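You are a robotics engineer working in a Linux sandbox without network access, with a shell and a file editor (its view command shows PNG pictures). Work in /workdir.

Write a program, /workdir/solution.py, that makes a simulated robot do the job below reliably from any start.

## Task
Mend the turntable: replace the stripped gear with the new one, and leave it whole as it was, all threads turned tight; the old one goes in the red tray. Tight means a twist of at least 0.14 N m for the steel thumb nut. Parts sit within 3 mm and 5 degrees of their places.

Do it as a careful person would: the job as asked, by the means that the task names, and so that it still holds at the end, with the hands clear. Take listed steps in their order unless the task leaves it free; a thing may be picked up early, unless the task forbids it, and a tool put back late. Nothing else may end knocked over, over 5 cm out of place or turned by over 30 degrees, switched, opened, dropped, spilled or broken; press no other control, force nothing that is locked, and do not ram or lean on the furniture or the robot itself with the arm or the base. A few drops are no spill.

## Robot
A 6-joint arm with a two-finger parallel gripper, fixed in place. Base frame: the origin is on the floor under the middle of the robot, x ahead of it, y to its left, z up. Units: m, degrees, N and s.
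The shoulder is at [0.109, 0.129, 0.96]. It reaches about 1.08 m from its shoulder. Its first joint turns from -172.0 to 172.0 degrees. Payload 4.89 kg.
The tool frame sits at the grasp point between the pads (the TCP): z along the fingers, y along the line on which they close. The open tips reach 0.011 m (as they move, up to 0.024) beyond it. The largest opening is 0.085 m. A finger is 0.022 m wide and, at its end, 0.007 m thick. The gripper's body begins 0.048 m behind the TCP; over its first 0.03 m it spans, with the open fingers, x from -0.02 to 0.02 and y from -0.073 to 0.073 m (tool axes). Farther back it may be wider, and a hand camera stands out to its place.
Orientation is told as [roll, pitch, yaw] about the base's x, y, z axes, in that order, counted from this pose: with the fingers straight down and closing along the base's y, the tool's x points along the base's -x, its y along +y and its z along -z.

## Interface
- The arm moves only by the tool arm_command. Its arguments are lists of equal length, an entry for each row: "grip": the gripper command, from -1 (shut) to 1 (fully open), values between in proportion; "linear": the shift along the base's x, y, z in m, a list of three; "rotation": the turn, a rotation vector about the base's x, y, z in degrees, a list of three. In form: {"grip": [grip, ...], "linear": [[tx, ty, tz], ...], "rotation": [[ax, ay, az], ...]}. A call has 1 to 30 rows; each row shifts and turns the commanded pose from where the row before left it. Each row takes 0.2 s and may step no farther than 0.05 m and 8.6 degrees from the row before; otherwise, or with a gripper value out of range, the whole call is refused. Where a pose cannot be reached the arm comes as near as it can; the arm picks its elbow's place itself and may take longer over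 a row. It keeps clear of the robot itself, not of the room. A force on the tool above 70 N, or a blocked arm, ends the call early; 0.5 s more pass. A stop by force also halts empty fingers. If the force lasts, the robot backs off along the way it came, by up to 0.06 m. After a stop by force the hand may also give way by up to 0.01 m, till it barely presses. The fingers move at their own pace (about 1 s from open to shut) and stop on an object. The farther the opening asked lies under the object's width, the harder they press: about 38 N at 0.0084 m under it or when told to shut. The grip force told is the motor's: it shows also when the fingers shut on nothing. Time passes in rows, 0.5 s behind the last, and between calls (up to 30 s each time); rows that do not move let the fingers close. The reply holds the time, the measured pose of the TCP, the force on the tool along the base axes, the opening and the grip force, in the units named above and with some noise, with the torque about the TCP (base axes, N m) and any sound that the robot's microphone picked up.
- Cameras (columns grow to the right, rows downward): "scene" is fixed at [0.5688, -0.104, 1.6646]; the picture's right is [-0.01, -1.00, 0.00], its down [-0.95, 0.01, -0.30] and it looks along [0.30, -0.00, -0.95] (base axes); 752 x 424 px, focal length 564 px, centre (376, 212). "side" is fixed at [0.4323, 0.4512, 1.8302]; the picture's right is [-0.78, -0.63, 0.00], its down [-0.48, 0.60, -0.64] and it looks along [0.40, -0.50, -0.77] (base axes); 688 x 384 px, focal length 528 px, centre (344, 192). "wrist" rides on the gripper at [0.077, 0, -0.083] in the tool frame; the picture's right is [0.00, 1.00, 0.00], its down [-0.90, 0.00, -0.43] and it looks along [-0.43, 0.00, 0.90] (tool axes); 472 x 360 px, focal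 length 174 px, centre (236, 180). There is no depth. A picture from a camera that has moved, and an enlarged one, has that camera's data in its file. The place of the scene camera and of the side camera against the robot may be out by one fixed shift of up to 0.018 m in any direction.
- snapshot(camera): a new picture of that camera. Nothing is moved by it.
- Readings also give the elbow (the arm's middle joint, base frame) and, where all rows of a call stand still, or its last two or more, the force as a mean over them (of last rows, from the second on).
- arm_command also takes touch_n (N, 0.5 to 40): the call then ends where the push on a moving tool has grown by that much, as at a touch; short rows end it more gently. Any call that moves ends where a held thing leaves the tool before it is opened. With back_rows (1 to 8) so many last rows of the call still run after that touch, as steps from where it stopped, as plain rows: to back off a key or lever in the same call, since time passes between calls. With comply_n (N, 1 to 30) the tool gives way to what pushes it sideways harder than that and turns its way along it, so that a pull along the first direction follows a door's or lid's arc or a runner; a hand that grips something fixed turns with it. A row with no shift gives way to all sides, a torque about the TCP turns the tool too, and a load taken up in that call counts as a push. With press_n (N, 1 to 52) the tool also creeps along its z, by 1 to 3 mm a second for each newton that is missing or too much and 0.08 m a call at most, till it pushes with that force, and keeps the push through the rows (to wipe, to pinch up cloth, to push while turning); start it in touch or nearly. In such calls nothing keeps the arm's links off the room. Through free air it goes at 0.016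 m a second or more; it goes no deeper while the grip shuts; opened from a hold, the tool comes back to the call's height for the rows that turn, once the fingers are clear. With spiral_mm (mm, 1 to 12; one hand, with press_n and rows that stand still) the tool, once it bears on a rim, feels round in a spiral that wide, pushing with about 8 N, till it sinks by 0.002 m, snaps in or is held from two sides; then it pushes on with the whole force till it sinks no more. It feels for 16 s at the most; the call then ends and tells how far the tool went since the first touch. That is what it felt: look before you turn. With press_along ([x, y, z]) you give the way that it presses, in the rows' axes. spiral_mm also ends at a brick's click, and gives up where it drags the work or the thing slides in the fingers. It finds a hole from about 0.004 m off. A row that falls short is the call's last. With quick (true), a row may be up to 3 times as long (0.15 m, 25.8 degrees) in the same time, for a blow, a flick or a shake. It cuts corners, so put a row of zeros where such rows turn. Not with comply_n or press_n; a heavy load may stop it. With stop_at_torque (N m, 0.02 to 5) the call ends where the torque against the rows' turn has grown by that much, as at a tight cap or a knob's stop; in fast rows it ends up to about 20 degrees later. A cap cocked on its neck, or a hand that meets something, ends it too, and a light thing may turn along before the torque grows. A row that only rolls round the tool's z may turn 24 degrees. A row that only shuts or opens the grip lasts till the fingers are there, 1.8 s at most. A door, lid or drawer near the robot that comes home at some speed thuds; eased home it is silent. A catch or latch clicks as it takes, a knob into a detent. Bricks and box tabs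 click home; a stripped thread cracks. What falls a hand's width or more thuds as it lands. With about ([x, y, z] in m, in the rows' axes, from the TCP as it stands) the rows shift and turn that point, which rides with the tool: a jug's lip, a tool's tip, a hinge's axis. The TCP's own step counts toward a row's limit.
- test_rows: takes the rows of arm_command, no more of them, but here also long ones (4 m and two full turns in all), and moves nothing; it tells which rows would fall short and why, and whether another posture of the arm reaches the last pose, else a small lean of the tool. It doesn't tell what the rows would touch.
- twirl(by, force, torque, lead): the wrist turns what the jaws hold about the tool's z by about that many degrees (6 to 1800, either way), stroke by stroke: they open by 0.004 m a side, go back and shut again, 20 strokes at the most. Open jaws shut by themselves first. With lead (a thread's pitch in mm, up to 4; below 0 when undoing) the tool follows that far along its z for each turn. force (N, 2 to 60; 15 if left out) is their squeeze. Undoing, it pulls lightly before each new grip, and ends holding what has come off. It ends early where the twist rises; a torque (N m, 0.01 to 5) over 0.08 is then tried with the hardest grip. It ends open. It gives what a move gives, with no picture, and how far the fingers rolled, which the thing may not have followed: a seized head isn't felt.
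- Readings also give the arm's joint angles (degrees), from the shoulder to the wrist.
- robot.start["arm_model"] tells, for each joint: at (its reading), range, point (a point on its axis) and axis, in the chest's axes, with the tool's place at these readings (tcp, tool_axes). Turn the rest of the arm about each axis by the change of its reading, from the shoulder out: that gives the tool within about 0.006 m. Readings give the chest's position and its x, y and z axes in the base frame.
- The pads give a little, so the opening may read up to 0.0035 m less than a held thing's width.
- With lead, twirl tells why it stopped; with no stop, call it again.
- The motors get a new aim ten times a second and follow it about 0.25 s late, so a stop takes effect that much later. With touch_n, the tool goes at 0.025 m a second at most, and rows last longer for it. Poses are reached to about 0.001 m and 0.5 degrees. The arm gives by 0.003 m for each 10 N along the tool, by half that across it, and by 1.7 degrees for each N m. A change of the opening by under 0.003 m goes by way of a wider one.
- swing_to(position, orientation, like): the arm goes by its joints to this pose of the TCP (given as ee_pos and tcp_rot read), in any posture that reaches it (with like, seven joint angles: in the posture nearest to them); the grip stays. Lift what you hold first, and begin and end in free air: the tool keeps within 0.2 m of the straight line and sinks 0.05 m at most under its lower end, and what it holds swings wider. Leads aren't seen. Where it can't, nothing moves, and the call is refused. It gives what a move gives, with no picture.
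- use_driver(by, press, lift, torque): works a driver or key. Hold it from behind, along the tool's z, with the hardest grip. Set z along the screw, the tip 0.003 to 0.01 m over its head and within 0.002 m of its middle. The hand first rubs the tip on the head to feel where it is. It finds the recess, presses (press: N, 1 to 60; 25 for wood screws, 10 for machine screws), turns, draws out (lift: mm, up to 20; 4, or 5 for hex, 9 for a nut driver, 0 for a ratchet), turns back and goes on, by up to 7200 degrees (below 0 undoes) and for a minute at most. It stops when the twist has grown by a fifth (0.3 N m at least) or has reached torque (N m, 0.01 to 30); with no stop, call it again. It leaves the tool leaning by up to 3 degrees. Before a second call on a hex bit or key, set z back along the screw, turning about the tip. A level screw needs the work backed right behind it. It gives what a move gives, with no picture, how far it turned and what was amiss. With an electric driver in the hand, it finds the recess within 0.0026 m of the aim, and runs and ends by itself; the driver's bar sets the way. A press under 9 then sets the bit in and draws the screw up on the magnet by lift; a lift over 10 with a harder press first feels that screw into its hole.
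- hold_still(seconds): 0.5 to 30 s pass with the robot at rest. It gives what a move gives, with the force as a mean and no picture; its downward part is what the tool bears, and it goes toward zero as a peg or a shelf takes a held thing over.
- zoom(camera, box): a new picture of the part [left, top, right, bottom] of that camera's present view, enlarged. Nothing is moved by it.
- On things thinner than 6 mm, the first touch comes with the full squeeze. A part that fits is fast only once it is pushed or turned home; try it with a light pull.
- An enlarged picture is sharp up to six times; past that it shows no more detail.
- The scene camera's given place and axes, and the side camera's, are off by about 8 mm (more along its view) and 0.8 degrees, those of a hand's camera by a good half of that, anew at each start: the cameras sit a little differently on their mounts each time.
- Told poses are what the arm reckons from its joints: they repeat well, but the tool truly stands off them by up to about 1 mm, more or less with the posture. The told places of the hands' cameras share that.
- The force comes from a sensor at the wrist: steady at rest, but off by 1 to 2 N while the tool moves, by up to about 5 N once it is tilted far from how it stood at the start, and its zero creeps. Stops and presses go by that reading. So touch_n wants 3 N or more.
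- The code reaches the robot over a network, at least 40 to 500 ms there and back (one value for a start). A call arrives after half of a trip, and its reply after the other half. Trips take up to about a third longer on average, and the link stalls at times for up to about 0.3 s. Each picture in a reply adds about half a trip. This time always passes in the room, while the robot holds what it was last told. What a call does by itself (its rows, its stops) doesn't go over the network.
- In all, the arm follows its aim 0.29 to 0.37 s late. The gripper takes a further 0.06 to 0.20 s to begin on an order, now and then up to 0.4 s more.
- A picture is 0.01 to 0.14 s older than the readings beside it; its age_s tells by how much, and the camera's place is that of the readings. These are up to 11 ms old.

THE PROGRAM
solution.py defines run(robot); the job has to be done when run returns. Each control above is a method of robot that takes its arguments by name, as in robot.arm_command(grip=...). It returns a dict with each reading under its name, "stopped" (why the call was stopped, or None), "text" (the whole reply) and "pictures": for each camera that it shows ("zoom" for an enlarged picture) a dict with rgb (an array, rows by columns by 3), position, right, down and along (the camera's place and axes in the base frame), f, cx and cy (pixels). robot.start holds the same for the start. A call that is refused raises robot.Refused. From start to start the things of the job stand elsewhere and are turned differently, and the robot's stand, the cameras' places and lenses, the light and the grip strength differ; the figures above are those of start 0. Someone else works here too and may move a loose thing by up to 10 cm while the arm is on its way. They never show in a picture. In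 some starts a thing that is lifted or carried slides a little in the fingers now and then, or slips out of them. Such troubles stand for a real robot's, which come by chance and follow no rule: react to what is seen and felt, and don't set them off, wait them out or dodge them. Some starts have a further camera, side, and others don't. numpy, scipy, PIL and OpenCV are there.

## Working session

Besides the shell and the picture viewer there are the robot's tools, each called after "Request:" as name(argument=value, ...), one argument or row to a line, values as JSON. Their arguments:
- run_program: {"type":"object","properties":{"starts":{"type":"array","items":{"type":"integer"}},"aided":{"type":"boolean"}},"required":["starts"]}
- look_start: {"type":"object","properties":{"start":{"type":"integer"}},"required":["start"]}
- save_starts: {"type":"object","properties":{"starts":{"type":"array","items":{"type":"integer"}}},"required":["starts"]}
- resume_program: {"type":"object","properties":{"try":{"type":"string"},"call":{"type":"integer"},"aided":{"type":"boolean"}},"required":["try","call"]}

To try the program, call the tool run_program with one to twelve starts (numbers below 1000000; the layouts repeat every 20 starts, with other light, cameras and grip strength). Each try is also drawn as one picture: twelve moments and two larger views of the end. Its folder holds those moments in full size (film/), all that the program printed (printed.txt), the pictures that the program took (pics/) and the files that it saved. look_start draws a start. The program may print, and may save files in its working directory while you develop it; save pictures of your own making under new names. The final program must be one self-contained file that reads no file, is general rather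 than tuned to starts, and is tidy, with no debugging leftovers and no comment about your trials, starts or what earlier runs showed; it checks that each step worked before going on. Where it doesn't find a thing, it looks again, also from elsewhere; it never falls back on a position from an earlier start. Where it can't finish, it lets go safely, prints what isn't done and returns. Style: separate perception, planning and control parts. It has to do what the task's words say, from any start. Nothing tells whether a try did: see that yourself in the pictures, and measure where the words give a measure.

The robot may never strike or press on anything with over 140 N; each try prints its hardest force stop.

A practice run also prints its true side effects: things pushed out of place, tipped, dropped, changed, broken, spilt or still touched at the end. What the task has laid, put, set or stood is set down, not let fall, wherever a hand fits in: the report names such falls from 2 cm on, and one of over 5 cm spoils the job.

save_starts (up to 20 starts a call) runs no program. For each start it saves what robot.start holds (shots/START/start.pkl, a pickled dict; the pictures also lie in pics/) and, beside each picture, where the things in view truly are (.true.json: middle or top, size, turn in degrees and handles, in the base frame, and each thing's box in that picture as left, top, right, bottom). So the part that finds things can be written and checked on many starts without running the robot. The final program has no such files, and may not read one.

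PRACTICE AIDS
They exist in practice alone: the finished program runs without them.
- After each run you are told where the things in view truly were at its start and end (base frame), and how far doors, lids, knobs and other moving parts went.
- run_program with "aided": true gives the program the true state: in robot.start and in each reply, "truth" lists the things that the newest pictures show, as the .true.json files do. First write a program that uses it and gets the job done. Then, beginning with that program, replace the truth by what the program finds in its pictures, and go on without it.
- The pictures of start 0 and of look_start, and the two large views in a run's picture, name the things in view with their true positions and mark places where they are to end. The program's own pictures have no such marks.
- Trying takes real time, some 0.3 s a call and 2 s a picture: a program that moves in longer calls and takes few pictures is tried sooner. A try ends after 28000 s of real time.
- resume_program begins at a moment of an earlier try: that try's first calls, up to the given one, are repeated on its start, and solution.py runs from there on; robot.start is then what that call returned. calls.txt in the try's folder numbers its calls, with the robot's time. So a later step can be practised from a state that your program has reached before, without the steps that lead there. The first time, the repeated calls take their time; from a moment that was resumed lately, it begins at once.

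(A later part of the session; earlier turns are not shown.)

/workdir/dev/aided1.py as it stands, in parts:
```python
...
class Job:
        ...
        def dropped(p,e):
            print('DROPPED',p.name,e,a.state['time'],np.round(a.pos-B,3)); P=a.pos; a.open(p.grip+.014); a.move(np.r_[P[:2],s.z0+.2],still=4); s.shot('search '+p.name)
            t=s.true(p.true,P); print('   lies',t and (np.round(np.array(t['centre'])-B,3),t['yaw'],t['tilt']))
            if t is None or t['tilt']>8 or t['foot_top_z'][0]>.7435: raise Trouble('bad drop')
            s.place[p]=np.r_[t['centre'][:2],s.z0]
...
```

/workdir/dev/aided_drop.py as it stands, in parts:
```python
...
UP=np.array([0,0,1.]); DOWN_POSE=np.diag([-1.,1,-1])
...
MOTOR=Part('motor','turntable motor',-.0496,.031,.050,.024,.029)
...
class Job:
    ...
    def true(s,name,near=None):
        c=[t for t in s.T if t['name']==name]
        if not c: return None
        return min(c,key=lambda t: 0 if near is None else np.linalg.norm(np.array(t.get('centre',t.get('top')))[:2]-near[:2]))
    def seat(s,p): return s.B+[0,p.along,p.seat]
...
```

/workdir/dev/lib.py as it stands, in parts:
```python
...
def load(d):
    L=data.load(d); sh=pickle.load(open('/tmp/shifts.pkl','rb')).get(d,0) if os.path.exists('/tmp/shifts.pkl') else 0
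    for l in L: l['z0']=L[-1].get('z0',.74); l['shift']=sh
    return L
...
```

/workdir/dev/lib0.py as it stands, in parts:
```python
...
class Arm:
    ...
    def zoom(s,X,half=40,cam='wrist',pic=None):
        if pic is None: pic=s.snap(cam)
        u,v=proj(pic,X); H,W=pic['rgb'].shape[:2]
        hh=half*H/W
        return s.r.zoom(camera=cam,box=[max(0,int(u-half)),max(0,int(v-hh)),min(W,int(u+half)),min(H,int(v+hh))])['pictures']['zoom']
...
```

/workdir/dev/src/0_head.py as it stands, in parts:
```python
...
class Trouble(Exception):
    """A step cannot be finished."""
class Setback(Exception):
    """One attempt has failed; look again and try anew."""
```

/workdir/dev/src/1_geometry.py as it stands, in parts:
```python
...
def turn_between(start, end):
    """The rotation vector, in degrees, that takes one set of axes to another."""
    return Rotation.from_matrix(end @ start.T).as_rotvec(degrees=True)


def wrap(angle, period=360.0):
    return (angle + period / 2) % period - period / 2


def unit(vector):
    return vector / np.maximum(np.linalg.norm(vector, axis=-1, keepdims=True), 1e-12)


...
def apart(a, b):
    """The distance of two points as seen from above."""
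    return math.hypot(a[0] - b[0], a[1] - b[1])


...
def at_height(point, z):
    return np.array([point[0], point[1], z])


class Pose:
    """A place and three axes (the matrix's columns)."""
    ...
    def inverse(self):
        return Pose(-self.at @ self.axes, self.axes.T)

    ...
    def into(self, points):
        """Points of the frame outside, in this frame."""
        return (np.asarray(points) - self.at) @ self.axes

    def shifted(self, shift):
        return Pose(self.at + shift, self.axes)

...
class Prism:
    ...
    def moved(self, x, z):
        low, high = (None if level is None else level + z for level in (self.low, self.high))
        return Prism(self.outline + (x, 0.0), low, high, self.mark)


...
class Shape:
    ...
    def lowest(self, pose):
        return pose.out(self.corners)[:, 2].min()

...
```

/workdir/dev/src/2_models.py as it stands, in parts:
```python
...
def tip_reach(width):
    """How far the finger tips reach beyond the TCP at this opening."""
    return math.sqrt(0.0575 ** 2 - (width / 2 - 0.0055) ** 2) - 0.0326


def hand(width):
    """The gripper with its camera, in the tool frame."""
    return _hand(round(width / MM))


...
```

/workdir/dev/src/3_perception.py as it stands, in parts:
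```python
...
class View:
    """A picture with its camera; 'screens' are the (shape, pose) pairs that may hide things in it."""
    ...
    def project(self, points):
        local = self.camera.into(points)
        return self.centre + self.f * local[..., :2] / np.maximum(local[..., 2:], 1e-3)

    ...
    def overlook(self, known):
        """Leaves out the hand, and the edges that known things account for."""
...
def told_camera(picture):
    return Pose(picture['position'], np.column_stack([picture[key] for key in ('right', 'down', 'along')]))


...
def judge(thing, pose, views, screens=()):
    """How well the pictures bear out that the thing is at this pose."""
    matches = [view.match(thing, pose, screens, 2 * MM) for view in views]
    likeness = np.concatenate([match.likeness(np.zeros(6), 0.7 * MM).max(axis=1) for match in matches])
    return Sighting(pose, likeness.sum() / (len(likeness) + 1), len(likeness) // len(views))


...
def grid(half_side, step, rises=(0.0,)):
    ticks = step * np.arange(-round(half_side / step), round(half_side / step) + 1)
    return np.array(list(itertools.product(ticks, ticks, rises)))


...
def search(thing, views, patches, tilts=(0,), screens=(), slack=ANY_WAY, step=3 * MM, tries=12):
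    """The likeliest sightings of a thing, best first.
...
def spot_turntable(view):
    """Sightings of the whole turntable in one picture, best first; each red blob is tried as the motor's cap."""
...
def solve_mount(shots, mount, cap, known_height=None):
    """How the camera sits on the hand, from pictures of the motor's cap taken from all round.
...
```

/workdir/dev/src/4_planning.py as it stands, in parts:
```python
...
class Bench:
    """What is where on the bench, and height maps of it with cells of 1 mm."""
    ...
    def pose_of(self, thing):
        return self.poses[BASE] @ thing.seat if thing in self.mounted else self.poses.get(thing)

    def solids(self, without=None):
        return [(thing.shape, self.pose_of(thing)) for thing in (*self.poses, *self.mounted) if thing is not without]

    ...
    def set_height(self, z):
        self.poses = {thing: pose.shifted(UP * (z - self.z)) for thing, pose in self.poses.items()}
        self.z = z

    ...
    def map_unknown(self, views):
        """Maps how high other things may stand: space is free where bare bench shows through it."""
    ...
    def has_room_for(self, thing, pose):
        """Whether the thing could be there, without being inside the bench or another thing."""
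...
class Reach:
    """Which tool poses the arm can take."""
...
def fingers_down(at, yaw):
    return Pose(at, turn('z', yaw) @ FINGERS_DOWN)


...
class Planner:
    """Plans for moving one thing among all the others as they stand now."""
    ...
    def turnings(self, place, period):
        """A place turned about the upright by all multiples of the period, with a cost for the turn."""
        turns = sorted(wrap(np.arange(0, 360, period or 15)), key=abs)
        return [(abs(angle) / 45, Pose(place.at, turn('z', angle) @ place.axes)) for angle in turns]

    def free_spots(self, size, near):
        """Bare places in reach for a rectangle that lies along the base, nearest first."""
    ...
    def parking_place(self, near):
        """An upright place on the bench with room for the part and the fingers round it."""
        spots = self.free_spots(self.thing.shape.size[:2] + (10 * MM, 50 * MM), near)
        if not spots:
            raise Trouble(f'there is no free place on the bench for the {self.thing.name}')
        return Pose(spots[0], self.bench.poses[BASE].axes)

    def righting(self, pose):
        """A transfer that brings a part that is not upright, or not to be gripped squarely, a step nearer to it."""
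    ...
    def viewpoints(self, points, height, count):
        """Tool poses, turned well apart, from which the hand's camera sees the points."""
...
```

```bash
cd /workdir; cat > dev/src/5_control.py <<'EOF'

# ---------------------------------------------------------------- control

ROW_TURN, ROW_ROLL, CALL_ROWS = 8.3, 23.5, 30
WOUND_UP = 168.0            # the last joint's angle at either end of a stroke
UNDO_STROKE, DO_UP_STROKE = 336.0, 325.0
SEAT_TOLERANCE = 1.2 * MM
TIGHTENING_TORQUE = 0.2


class Dropped(Setback):
    """The load has left the fingers, at about this pose."""

    def __init__(self, pose):
        super().__init__('it slipped out of the fingers')
        self.pose = pose


class Arm:
    """Moves the tool, and keeps track of the pose last asked of it and of what it holds."""

    def __init__(self, robot):
        self.robot, self.reading = robot, robot.start
        self.jaws = 1.0
        self.load, self.grip = None, None       # the part held, and its pose in the tool frame
        self._anchor()

    @property
    def tool(self):
        turned = Rotation.from_euler('xyz', self.reading['tcp_rot'], degrees=True).as_matrix()
        return Pose(self.reading['ee_pos'], turned @ FINGERS_DOWN)

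    @property
    def width(self):
        return self.reading['gripper_width']

    def outline(self):
        """Points of all that rides with the tool, in its frame."""
        if self.load is None:
            return np.vstack([hand(self.width).points, hand((self.jaws + 1) * FULL_OPENING / 2).points, CAMERA_BODY])
        return np.vstack([hand(self.width).points, CAMERA_BODY, self.grip.out(self.load.shape.points)])

    def _anchor(self):
        self.aim, self._samples = self.tool, 1

    def _send(self, rows, **options):
        """Runs rows of (shift, turn); tells whether they were stopped."""
        for first in range(0, len(rows), CALL_ROWS):
            shifts, turns = np.array(rows[first:first + CALL_ROWS]).transpose(1, 0, 2)
            self.reading = self.robot.arm_command(
                grip=[self.jaws] * len(shifts), linear=shifts.tolist(), rotation=turns.tolist(), **options)
            self.aim = functools.reduce(lambda aim, row: aim.moved(*row), zip(shifts, turns), self.aim)
            self._correct_aim(shifts.sum(axis=0), options)
            if self.load is not None and (self.width < 3 * MM or 'left the tool' in (self.reading['stopped'] or '')):
                self.load = None
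                raise Dropped(self.tool @ self.grip)
            if self.reading['stopped']:
                return True
        return False

    def _correct_aim(self, shift, options):
        """A touch leaves the aim somewhere on its line; free moves average the servo's scatter out."""
        miss, stopped = self.tool.at - self.aim.at, self.reading['stopped']
        if stopped and 'touch_n' in options:
            self.aim = self.aim.shifted(unit(shift) * (miss @ unit(shift)))
        elif stopped or 'press_n' in options or np.linalg.norm(miss) > 5 * MM:
            self._anchor()
        elif np.linalg.norm(shift) > 8 * MM:
            self._samples = min(self._samples + 1, 4)
            self.aim = self.aim.moved(miss / self._samples, turn_between(self.aim.axes, self.tool.axes) / self._samples)

    def _rows(self, poses, step):
        """Rows through the poses; each makes up for the rounding of the one before."""
        rows, asked = [], self.aim
        for pose in poses:
            start, shift, spin = asked, pose.at - asked.at, turn_between(asked.axes, pose.axes)
            count = math.ceil(max(np.linalg.norm(shift) / step, np.linalg.norm(spin) / ROW_TURN, 1))
            for share in np.arange(1, count + 1) / count:
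                wanted = start.moved(share * shift, share * spin)
                rows.append(((wanted.at - asked.at).round(4), turn_between(asked.axes, wanted.axes).round(1)))
                asked = asked.moved(*rows[-1])
        return rows

    def go(self, *poses):
        """Moves through free air."""
        stopped = self._send(self._rows(poses, 45 * MM if self.load is None else 25 * MM))
        if stopped or np.linalg.norm(self.tool.at - poses[-1].at) > 5 * MM:
            raise Setback(f'the arm did not get through ({self.reading["stopped"] or "out of reach"})')

    def feel_to(self, point, force=6, step=5 * MM):
        """Goes straight to a point unless it meets that force; tells whether it did."""
        return self._send(self._rows([Pose(point, self.aim.axes)], step), touch_n=force)

    def stay(self, rows=1, **options):
        self._send(np.zeros((rows, 2, 3)), **options)

    def weigh(self):
        self.stay(3)
        return self.reading['mean force'][2]

    def set_jaws(self, width):
        """Sets the opening for the moves to come."""
        self.jaws = min(1.0, 2 * width / FULL_OPENING - 1)

    def open(self, width):
        self.load = None
        self.set_jaws(width)
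        self.stay()

    def shut(self):
        self.set_jaws(0.0)
        self.stay()

    def set_down(self, point):
        """Comes down till the tool or its load bears on something; gives how far over the point that was."""
        if not self.feel_to(point + UP * 8 * MM, force=5):
            self.feel_to(point - UP * 12 * MM, force=4, step=1.5 * MM)
        return self.tool.at[2] - point[2]

    def insert(self, tool):
        """Feels the load on to its pin or into its socket; tells whether it went home with the tool there."""
        for _ in range(3):
            touched = self.feel_to(at_height(self.aim.at, tool.at[2] - 5 * MM), force=5, step=2 * MM)
            if self.tool.at[2] - tool.at[2] < SEAT_TOLERANCE:
                return touched
            self.stay(3, press_n=8, spiral_mm=3, press_along=[0, 0, -1])
            if self.tool.at[2] - tool.at[2] < SEAT_TOLERANCE:
                self._send(self._rows([Pose(at_height(tool.at, self.aim.at[2]), tool.axes)], 2 * MM))
                return True
        return False

    def roll(self, angle, rise=0.0, **options):
        """Turns the upright tool about itself, anticlockwise as seen from above."""
        shares = np.linspace(0, 1, math.ceil(max(abs(angle) / ROW_ROLL, 1)) + 1)
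        steps = zip(np.diff((shares * rise).round(4)).round(4), np.diff((shares * angle).round(1)).round(1))
        return self._send([(UP * shift, UP * spin) for shift, spin in steps], **options)

    def wind_up(self, way):
        """Rolls back as far as the wrist goes, ready for a stroke anticlockwise (1) or clockwise (-1)."""
        self.roll(self.reading['joint angles'][-1] - way * WOUND_UP)

    def _thread_holds(self, weight):
        """Pulls lightly at the nut, and comes back; tells whether it held."""
        start = self.aim
        self._send(self._rows([start.shifted(UP * 2.5 * MM)], MM))
        holds = self.weigh() - weight < -2.5
        if holds:
            self._send(self._rows([start], 5 * MM))
        return holds

    def unscrew(self, nut, stud_top):
        """Turns the nut between the open fingers off; 'stud_top' is the TCP's place with it at the thread's end."""
        weight, point = self.weigh(), self.aim.at
        for _ in range(11):
            self.shut()
            if abs(self.width - nut.width) > 4 * MM:
                raise Setback('the fingers did not close on it')
            rise = min(UNDO_STROKE / 360 * THREAD_PITCH, max(stud_top[2] - point[2], 0.0))
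            self.roll(UNDO_STROKE, rise)
            point = at_height(stud_top, point[2] + rise)
            if point[2] > stud_top[2] - 0.2 * MM and not self._thread_holds(weight):
                return
            self.open(nut.width + 10 * MM)
            self.wind_up(1)
            self.go(Pose(point, self.aim.axes))
        raise Setback('it did not come off its thread')

    def screw_down(self, nut, stud_top, weight):
        """Starts the held nut, which bears on the thread's end, and turns it down tight. Ends open."""
        lead = DO_UP_STROKE / 360 * THREAD_PITCH
        self.roll(-DO_UP_STROKE, -lead, stop_at_torque=0.25)
        if not self._thread_holds(weight):
            raise Setback('the thread did not catch')
        for stroke in range(1, int(THREAD_LENGTH / lead)):
            self.open(nut.width + 10 * MM)
            self.wind_up(-1)
            self.go(Pose(stud_top - UP * stroke * lead, self.aim.axes))
            self.shut()
            if self.roll(-DO_UP_STROKE, -lead, stop_at_torque=0.25):
                break
        self.open(nut.width + 10 * MM)
        self.roll(self.reading['joint angles'][-1])
        self.go(Pose(stud_top - UP * (THREAD_LENGTH - 0.5 * MM), self.aim.axes))

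    def tighten(self):
        """Twirls the nut between the open fingers; tells whether the twist rose to the tightening torque."""
        for _ in range(4):
            self.reading = self.robot.twirl(by=720, force=30, lead=THREAD_PITCH / MM, torque=TIGHTENING_TORQUE)
            self._anchor()
            if 'rose to the torque' in self.reading['text']:
                return True
        return False


class Eye:
    """The camera on the hand."""

    def __init__(self, robot, arm):
        self.robot, self.arm, self.mount = robot, arm, CAMERA_MOUNT
        self.whole = robot.start['pictures']['wrist']

    def shoot(self, points=None):
        """A picture and the tool's pose; enlarged on the points, if any are given."""
        if points is None:
            picture = self.robot.snapshot(camera='wrist')['pictures']['wrist']
        else:
            picture = self.robot.zoom(camera='wrist', box=self._frame(points))['pictures']['zoom']
        return picture, Pose(self.arm.tool.at, told_camera(picture).axes @ CAMERA_MOUNT.axes.T)

    def _frame(self, points):
        size = np.array(self.whole['rgb'].shape[1::-1])
        pixels = View(self.whole, self.arm.tool @ self.mount).project(points).clip(0, size)
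        half = (np.clip(np.max(np.ptp(pixels, axis=0) / size), 0.17, 1.0) * size / 2).astype(int)
        middle = np.clip((pixels.min(axis=0) + pixels.max(axis=0)) / 2, half, size - half).astype(int)
        return np.r_[middle - half, middle + half].tolist()

    def view(self, points=None):
        picture, tool = self.shoot(points)
        screens = [(hand(self.arm.width), tool)]
        if self.arm.load is not None:
            screens.append((self.arm.load.shape, tool @ self.arm.grip))
        return View(picture, tool @ self.mount, screens)

    def view_of_load(self):
        """A view of the held part, in the tool frame."""
        picture, _ = self.shoot(surroundings(self.arm.load, self.arm.tool @ self.arm.grip, 15 * MM))
        return View(picture, self.mount, [(hand(self.arm.width), Pose(np.zeros(3)))])
EOF
cat > dev/src/6_job.py <<'EOF'

# ---------------------------------------------------------------- job

MOST_ATTEMPTS = 9
OVERVIEW_HEIGHT, SEARCH_HEIGHT = 0.26, 0.18
CAP_HEIGHT = MOTOR.seat.at[2] + MOTOR.shape.size[2]

# The tool's yaw, and the motor's cap in the tool frame, for the pictures that show how the camera is mounted.
MOUNT_VIEWS = ((0, (0.04, 0.06, 0.10)), (90, (0, -0.06, 0.05)), (90, (0.07, 0.03, 0.05)), (0, (0, 0, 0.045)),
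               (-90, (0.07, -0.05, 0.06)), (-90, (-0.01, 0.05, 0.10)), (-150, (0, 0, 0.05)))


class Lookout:
    """Takes the hand's camera round, to make the map of the bench and to keep it true."""

    def __init__(self, robot, arm):
        self.robot, self.arm = robot, arm
        self.eye, self.reach, self.bench = Eye(robot, arm), Reach(robot.start), None

    def planner(self, thing=None):
        return Planner(self.bench, self.reach, thing)

    def travel(self, tool):
        self.arm.go(*self.planner().route(self.arm.aim, tool, self.arm.outline()), tool)

    def view_from(self, tool, points=None):
        self.travel(tool)
        return self.eye.view(points)

    def overview(self, point, aside):
        return self.view_from(fingers_down(point + (0, aside, OVERVIEW_HEIGHT), 0))

    def survey(self):
        """Finds the turntable, measures the camera's mount and the bench's height, and maps the bench."""
        self._find_turntable()
        bench, turntable = self.bench, self.bench.model(BASE)
        cap = bench.pose_of(MOTOR).out(UP * MOTOR.shape.size[2])
        shots = [self._shoot_cap(cap, *view) for view in MOUNT_VIEWS]
        self.eye.mount, cap, error = solve_mount(shots, CAMERA_MOUNT, cap)
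        if error > 1.5 * MM:
            raise Setback("the pictures of the motor's cap do not agree")
        bench.poses[BASE] = bench.poses[BASE].shifted(cap - bench.pose_of(MOTOR).out(UP * MOTOR.shape.size[2]))
        bench.z = bench.poses[BASE].at[2]
        views = [self.overview(bench.poses[BASE].at, aside) for aside in (-0.27, -0.09, 0.09, 0.27)]
        bench.poses[BASE] = fit(turntable, bench.poses[BASE], views, slack=ON_A_LEVEL).pose
        for thing in (TRAY, REST, NEW_GEAR):
            self._spot(thing, views)
        bench.map_unknown(views)
        bench.set_height(self._touch_bench())
        self.eye.mount, _, _ = solve_mount(shots, CAMERA_MOUNT, cap, bench.z + CAP_HEIGHT)

    def _find_turntable(self):
        for aside in (0.09, 0.2, 0.3):
            guesses = [sighting for camera in self.robot.start['pictures'] for sighting in
                       spot_turntable(View(self.robot.snapshot(camera=camera)['pictures'][camera]))]
            ahead = Pose(at_height(self.arm.aim.at + (0.2, 0, 0), BENCH_HEIGHT))
            self.bench = Bench(best_of(guesses).pose if guesses else ahead)
            point = at_height(self.bench.poses[BASE].at - (0.08, 0, 0), max(self.bench.z, BENCH_HEIGHT))
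            views = [self.overview(point, side * aside) for side in (1, -1)]
            sightings = [fit(TURNTABLE_OUTLINE, sighting.pose, views, slack=UPRIGHT, reach=25 * MM)
                         for view in views for sighting in spot_turntable(view)[:2]]
            if sightings and best_of(sightings).share > 0.36:
                self.bench = Bench(best_of(sightings).pose)
                return
        raise Trouble('the turntable was not found')

    def _shoot_cap(self, cap, yaw, offset):
        tool = fingers_down(cap, yaw)
        self.travel(Pose(tool.out(-np.array(offset)), tool.axes))
        return self.eye.shoot(cap + grid(25 * MM, 25 * MM))

    def _spot(self, thing, views):
        """Maps a thing that stands somewhere on the bench; one that does not show is searched for later."""
        bench = self.bench
        patches = [(middle, half_side, (0.0,)) for middle, half_side, _ in
                   bench.patches(thing, bench.poses[BASE].at, 0.42, 70 * MM)]
        sightings = search(thing, views, patches, screens=bench.solids(), slack=ON_A_LEVEL, step=4 * MM)
        sightings = [sighting for sighting in sightings if bench.has_room_for(thing, sighting.pose)]
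        if sightings and sightings[0].share > 0.8 * thing.least_share:
            bench.poses[thing] = sightings[0].pose

    def _touch_bench(self):
        """The bench's height, felt with the finger tips on a bare spot beside the turntable."""
        planner = self.planner()
        spots = planner.free_spots((70 * MM, 50 * MM), self.bench.poses[BASE].at)
        if not spots:
            raise Setback('no bare bench shows')
        self.arm.set_jaws(8 * MM)
        self.travel(fingers_down(spots[0] + UP * HOVER, planner.usual_yaw))
        height = self.bench.z + self.arm.set_down(spots[0] + UP * tip_reach(self.arm.width))
        self.arm.go(self.arm.aim.shifted(UP * 40 * MM))
        if abs(height - self.bench.z) > 8 * MM:
            raise Setback('the bench is not felt where it is seen')
        return height

    def confirm(self, thing):
        """Looks from here whether the thing is where the map has it, and refines the map; else strikes it off."""
        bench = self.bench
        if thing in bench.mounted:
            self.confirm(BASE)
        model, pose = bench.model(thing), bench.pose_of(thing)
        sighting = look_up(model, pose, self.eye.view(surroundings(model, pose, 20 * MM)), bench.solids(thing))
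        shift, spin = apart(sighting.pose.at, pose.at), abs(wrap(sighting.pose.yaw - pose.yaw))
        most_shift, most_spin = (3 * MM, 3 if thing.long else 8) if thing in bench.mounted else (6 * MM, 10)
        if sighting.share < model.least_share or shift > most_shift or spin > most_spin:
            bench.strike_off(thing)
            raise Setback(f'the {thing.name} is not where it was')
        if thing not in bench.mounted:
            bench.poses[thing] = sighting.pose

    def find(self, thing):
        """Searches for a thing that is not on the map, farther and farther from where it last was."""
        bench = self.bench
        former = bench.missing.get(thing, bench.poses[BASE])
        self.arm.set_jaws(8 * MM)
        if not (thing in bench.missing and self._study(thing, former, former)):
            for centre in self.planner(thing).search_places(former.at):
                if any(self._study(thing, sighting.pose, former) for sighting in self._scan(thing, centre)):
                    break
            else:
                raise Trouble(f'the {thing.name} was not found')

    def _views_of(self, thing, points, height):
        known = self.bench.solids(thing)
        return [self.view_from(tool, points) for tool in self.planner(thing).viewpoints(points, height, 3)], known

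    def _scan(self, thing, centre):
        """The few likeliest sightings round a place."""
        bench, model = self.bench, self.bench.model(thing)
        views, known = self._views_of(thing, centre + grid(SEARCH_RADIUS, SEARCH_RADIUS), SEARCH_HEIGHT)
        if len(views) < 2:
            return []
        views = [view.overlook(known) for view in views]
        sightings = search(model, views, bench.patches(thing, centre, SEARCH_RADIUS), model.tilts, known, tries=24)
        sightings = [sighting for sighting in sightings
                     if sighting.share > 0.6 * model.least_share and bench.has_room_for(thing, sighting.pose)]
        return distinct(model, sightings)[:3]

    def _study(self, thing, guess, former):
        """Looks closely from three sides; if the thing is near the guessed pose, puts it on the map."""
        bench, model = self.bench, self.bench.model(thing)
        views, known = self._views_of(thing, surroundings(model, guess, 25 * MM), HOVER + 10 * MM)
        if len(views) < 2:
            return False
        patches = bench.patches(thing, guess.out(model.shape.middle), 0.0, 24 * MM)
        sightings = [fit(model, guess, views, known), *search(model, views, patches, model.tilts, known)]
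        sightings = [sighting for sighting in sightings
                     if sighting.share > model.least_share and bench.has_room_for(thing, sighting.pose)]
        if sightings:
            bench.enter(thing, turned_like(thing, best_of(sightings).pose, former))
        return bool(sightings)


@dataclass
class Place:
    """Where a part is to stand: in the frame of its host, or in the robot's if that is None."""
    host: Thing
    pose: Pose
    period: float       # the turns about the upright that are as good; 0 for any


class Mender:
    """Takes the turntable apart and builds it up again, one checked transfer at a time."""

    def __init__(self, robot):
        self.arm = Arm(robot)
        self.lookout = Lookout(robot, self.arm)
        self.home, self.tight = self.arm.tool, set()
        self.steps = [(part, False) for part in TAKING_APART] + [(part, True) for part in BUILDING_UP]

    @property
    def bench(self):
        return self.lookout.bench

    def mend(self):
        self._persist('surveying the bench', self._prepare)
        while self.steps:
            part, fitting = self.steps[0]
            self._persist(f'{"fitting" if fitting else "taking off"} the {part.name}', self._bring, part, fitting)
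            self.steps.pop(0)
        self.steps.append((OLD_GEAR, False))
        self._persist('checking the tray', self._check_tray)
        self.steps.clear()

    def undone(self):
        return [f'{"fitting" if fitting else "taking off"} the {part.name}' for part, fitting in self.steps]

    def withdraw(self):
        """Sets down whatever is still held, and takes the hand away."""
        if self.bench is None:
            return
        for step in (self._set_aside, self._let_go, lambda: self.lookout.travel(self.home)):
            with contextlib.suppress(Setback, Trouble):
                step()

    @staticmethod
    def _persist(task, attempt, *arguments):
        for _ in range(MOST_ATTEMPTS):
            try:
                return attempt(*arguments)
            except Setback as setback:
                print(f'{task}: {setback}; trying again')
        raise Trouble(f'{task} failed {MOST_ATTEMPTS} times')

    def _prepare(self):
        self.lookout.survey()
        for part in sorted(set(TAKING_APART) - {MOTOR, OLD_GEAR}, key=lambda part: (-part.shape.radius, part.name)):
            self.bench.reserved[part] = self.lookout.planner(part).parking_place(self.bench.pose_of(part).at)

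    def _check_tray(self):
        self._bring(OLD_GEAR, False)
        self.lookout.travel(self.lookout.planner().viewpoints(self.bench.poses[TRAY].at[None], HOVER, 1)[0])
        self.lookout.confirm(OLD_GEAR)

    def _bring(self, part, fitting):
        """One attempt to get a part on to its seat, or else to the place where it is kept."""
        try:
            self._set_aside()
            for _ in range(5):
                place = self._seat(part) if fitting else self._keeping_place(part)
                for thing in (BASE, place.host, part):
                    if thing is not None and self.bench.lacks(thing):
                        self.lookout.find(thing)
                if self._has_arrived(part, place):
                    return
                self._transfer(part, place)
            raise Setback('it does not stay where it is put')
        except Dropped as dropped:
            self.bench.missing[part] = dropped.pose
            raise

    def _has_arrived(self, part, place):
        bench = self.bench
        if place.host is BASE:
            return part in bench.mounted and (part not in NUTS or part in self.tight)
        if part in bench.mounted or not bench.stands(part, bench.poses[part]):
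            return False
        return place.host is None or apart(bench.poses[part].at, bench.poses[place.host].at) < 25 * MM

    @staticmethod
    def _seat(part):
        raised = part.seat.shifted(UP * THREAD_LENGTH) if part in NUTS else part.seat
        return Place(BASE, raised, 360 if part.long else part.period)

    def _keeping_place(self, part):
        if part is MOTOR:
            return Place(REST, Pose(UP * MOTOR_IN_REST), part.period)
        if part is OLD_GEAR:
            return Place(TRAY, Pose(UP * TRAY_FLOOR), 0)
        return self._parking_place(part, self.bench.reserved.get(part, self.arm.tool).at)

    def _parking_place(self, part, near):
        self.bench.reserved[part] = self.lookout.planner(part).parking_place(near)
        return Place(None, self.bench.reserved[part], 180 if part.long else part.period)

    def _pose_of(self, place):
        return place.pose if place.host is None else self.bench.poses[place.host] @ place.pose

    def _transfer(self, part, place):
        """Moves the part to the place; or, if it lies awkwardly, a step nearer to standing on the bench."""
        bench, planner = self.bench, self.lookout.planner(part)
        pose, transfer = bench.pose_of(part), None
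        if part in bench.mounted or bench.stands(part, pose):
            pitch = MOST_PITCH if part not in NUTS and not part.long else 0
            transfer = planner.transfer(pose, planner.turnings(self._pose_of(place), place.period), pitch)
        if transfer is None:
            transfer, place = planner.righting(pose), Place(None, None, 0)
        if transfer is None:
            raise Trouble(f'the {part.name} lies where the hand cannot take it')
        host = Pose(np.zeros(3)) if place.host is None else bench.poses[place.host]
        self._pick(part, transfer)
        self._deliver(part, Place(place.host, host.inverse() @ transfer.target, 0))

    def _hover(self, tool):
        """The pose from which the tool comes straight to this one, square to the line on which it closes."""
        way = unit(UP - tool.axes[:, 1] * tool.axes[2, 1])
        return tool.shifted(way * max(self.bench.z + HOVER - tool.at[2], 45 * MM))

    def _pick(self, part, transfer):
        arm, bench, lookout, in_tool = self.arm, self.bench, self.lookout, transfer.grip
        arm.set_jaws(part.width + FINGER_SPARE)
        lookout.travel(self._hover(transfer.pick))
        lookout.confirm(part)
        pose = bench.pose_of(part)
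        tool, threaded = pose @ in_tool.inverse(), part in NUTS and bench.stud_under(pose) is not None
        arm.go(self._hover(tool))
        if threaded:
            arm.wind_up(1)
        if arm.feel_to(tool.at):
            bench.strike_off(part)
            raise Setback('the fingers met something on the way to it')
        if part not in bench.mounted and not threaded:
            lookout.confirm(part)
            pose = bench.poses[part]
            arm.go(pose @ in_tool.inverse())
        bench.strike_off(part)
        if threaded:
            self.tight.discard(part)
            arm.unscrew(part, bench.stud_under(pose).out(UP * THREAD_LENGTH) + tool.at - pose.at)
            arm.load, arm.grip = part, in_tool
        else:
            arm.shut()
            if abs(arm.width - part.width) > (4 if pose.tilt < 1 else 8) * MM:
                self._let_go(part)
                raise Setback('the fingers did not close on it')
            x, _, z = arm.tool.into(pose.at)
            arm.load, arm.grip = part, Pose((x, in_tool.at[1], z), in_tool.axes)

    def _carry(self, part, tool):
        """Lifts the load, with a feel for anything that holds it back, and takes it over the tool's pose."""
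        arm = self.arm
        start, route = arm.aim, self.lookout.planner().route(arm.aim, tool, arm.outline())
        if route[0].at[2] > start.at[2] + MM and arm.feel_to(route[0].at, force=8):
            arm.feel_to(start.at, force=12)
            self._let_go()
            raise Setback('it sticks on the way up')
        arm.go(*route[1:])

    def _deliver(self, part, place):
        """Takes the load to the place, fits it or sets it down there, and checks that it stays."""
        arm, bench, lookout = self.arm, self.bench, self.lookout
        tool = self._pose_of(place) @ arm.grip.inverse()
        self._carry(part, Pose(at_height(tool.at, max(tool.at[2], bench.z + 0.09 * (place.host is BASE))), tool.axes))
        if place.host is not None:
            lookout.confirm(place.host)
        slid, arm.grip = check_grip(part, arm.grip, lookout.eye.view_of_load())
        if slid and place.host is BASE:
            raise Setback('it has slid in the fingers')
        target = self._pose_of(place)
        tool = target @ arm.grip.inverse()
        arm.go(Pose(at_height(tool.at, arm.aim.at[2]), tool.axes))
        if place.host is BASE:
            self._fit(part, tool)
            bench.enter(part, bench.poses[BASE] @ part.seat if part in NUTS else target)
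        else:
            self._put(part, tool)
            bench.enter(part, target)
        arm.go(Pose(self._hover(tool).at, arm.aim.axes))
        lookout.travel(self._hover(tool))
        lookout.confirm(part)

    def _put(self, part, tool):
        if self.arm.set_down(tool.at) > 20 * MM:
            self.bench.block(tool.at, part.shape.radius)
            raise Setback('something is in its way')
        self.arm.open(part.width + FINGER_SPARE)

    def _fit(self, part, tool):
        arm = self.arm
        if part in NUTS:
            arm.wind_up(-1)
            tool, weight = Pose(tool.at, arm.aim.axes), arm.weigh()
        arm.feel_to(tool.at + UP * (part.entry + 4 * MM))
        if not arm.insert(tool):
            raise Setback('it does not go home')
        if part in NUTS:
            arm.screw_down(part, tool.at, weight)
            if arm.tighten():
                self.tight.add(part)
        arm.open(part.width + FINGER_SPARE)

    def _set_aside(self):
        """Sets down a part that is still in the hand after a setback."""
        arm, part = self.arm, self.arm.load
        if part is None:
            return
        planner = self.lookout.planner(part)
        for place in (self._keeping_place(part), self._parking_place(part, arm.tool.at)):
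            if place.host is None or not self.bench.lacks(place.host):
                _, target = planner.best_target(arm.grip, planner.turnings(self._pose_of(place), place.period))
                if target is not None:
                    host = Pose(np.zeros(3)) if place.host is None else self.bench.poses[place.host]
                    return self._deliver(part, Place(place.host, host.inverse() @ target, 0))
        self._let_go()

    def _let_go(self, part=None):
        """Opens the fingers; what they hold is first lowered till it bears on something."""
        arm = self.arm
        if arm.load is not None:
            part = arm.load
            arm.set_down(arm.aim.at - UP * (part.shape.lowest(arm.aim @ arm.grip) - self.bench.z))
            self.bench.missing[part] = arm.tool @ arm.grip
        arm.open(max(arm.width, part.width if part else 0.0) + FINGER_SPARE)


def run(robot):
    mender = Mender(robot)
    try:
        mender.mend()
        print('The turntable is mended, and the stripped gear is in the red tray.')
    except (Trouble, robot.Refused) as trouble:
        print(f'Stopped: {trouble}. Not done: {"; ".join(mender.undone())}.')
    with contextlib.suppress(robot.Refused):
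        mender.withdraw()
EOF
```

```text
(no output)
```

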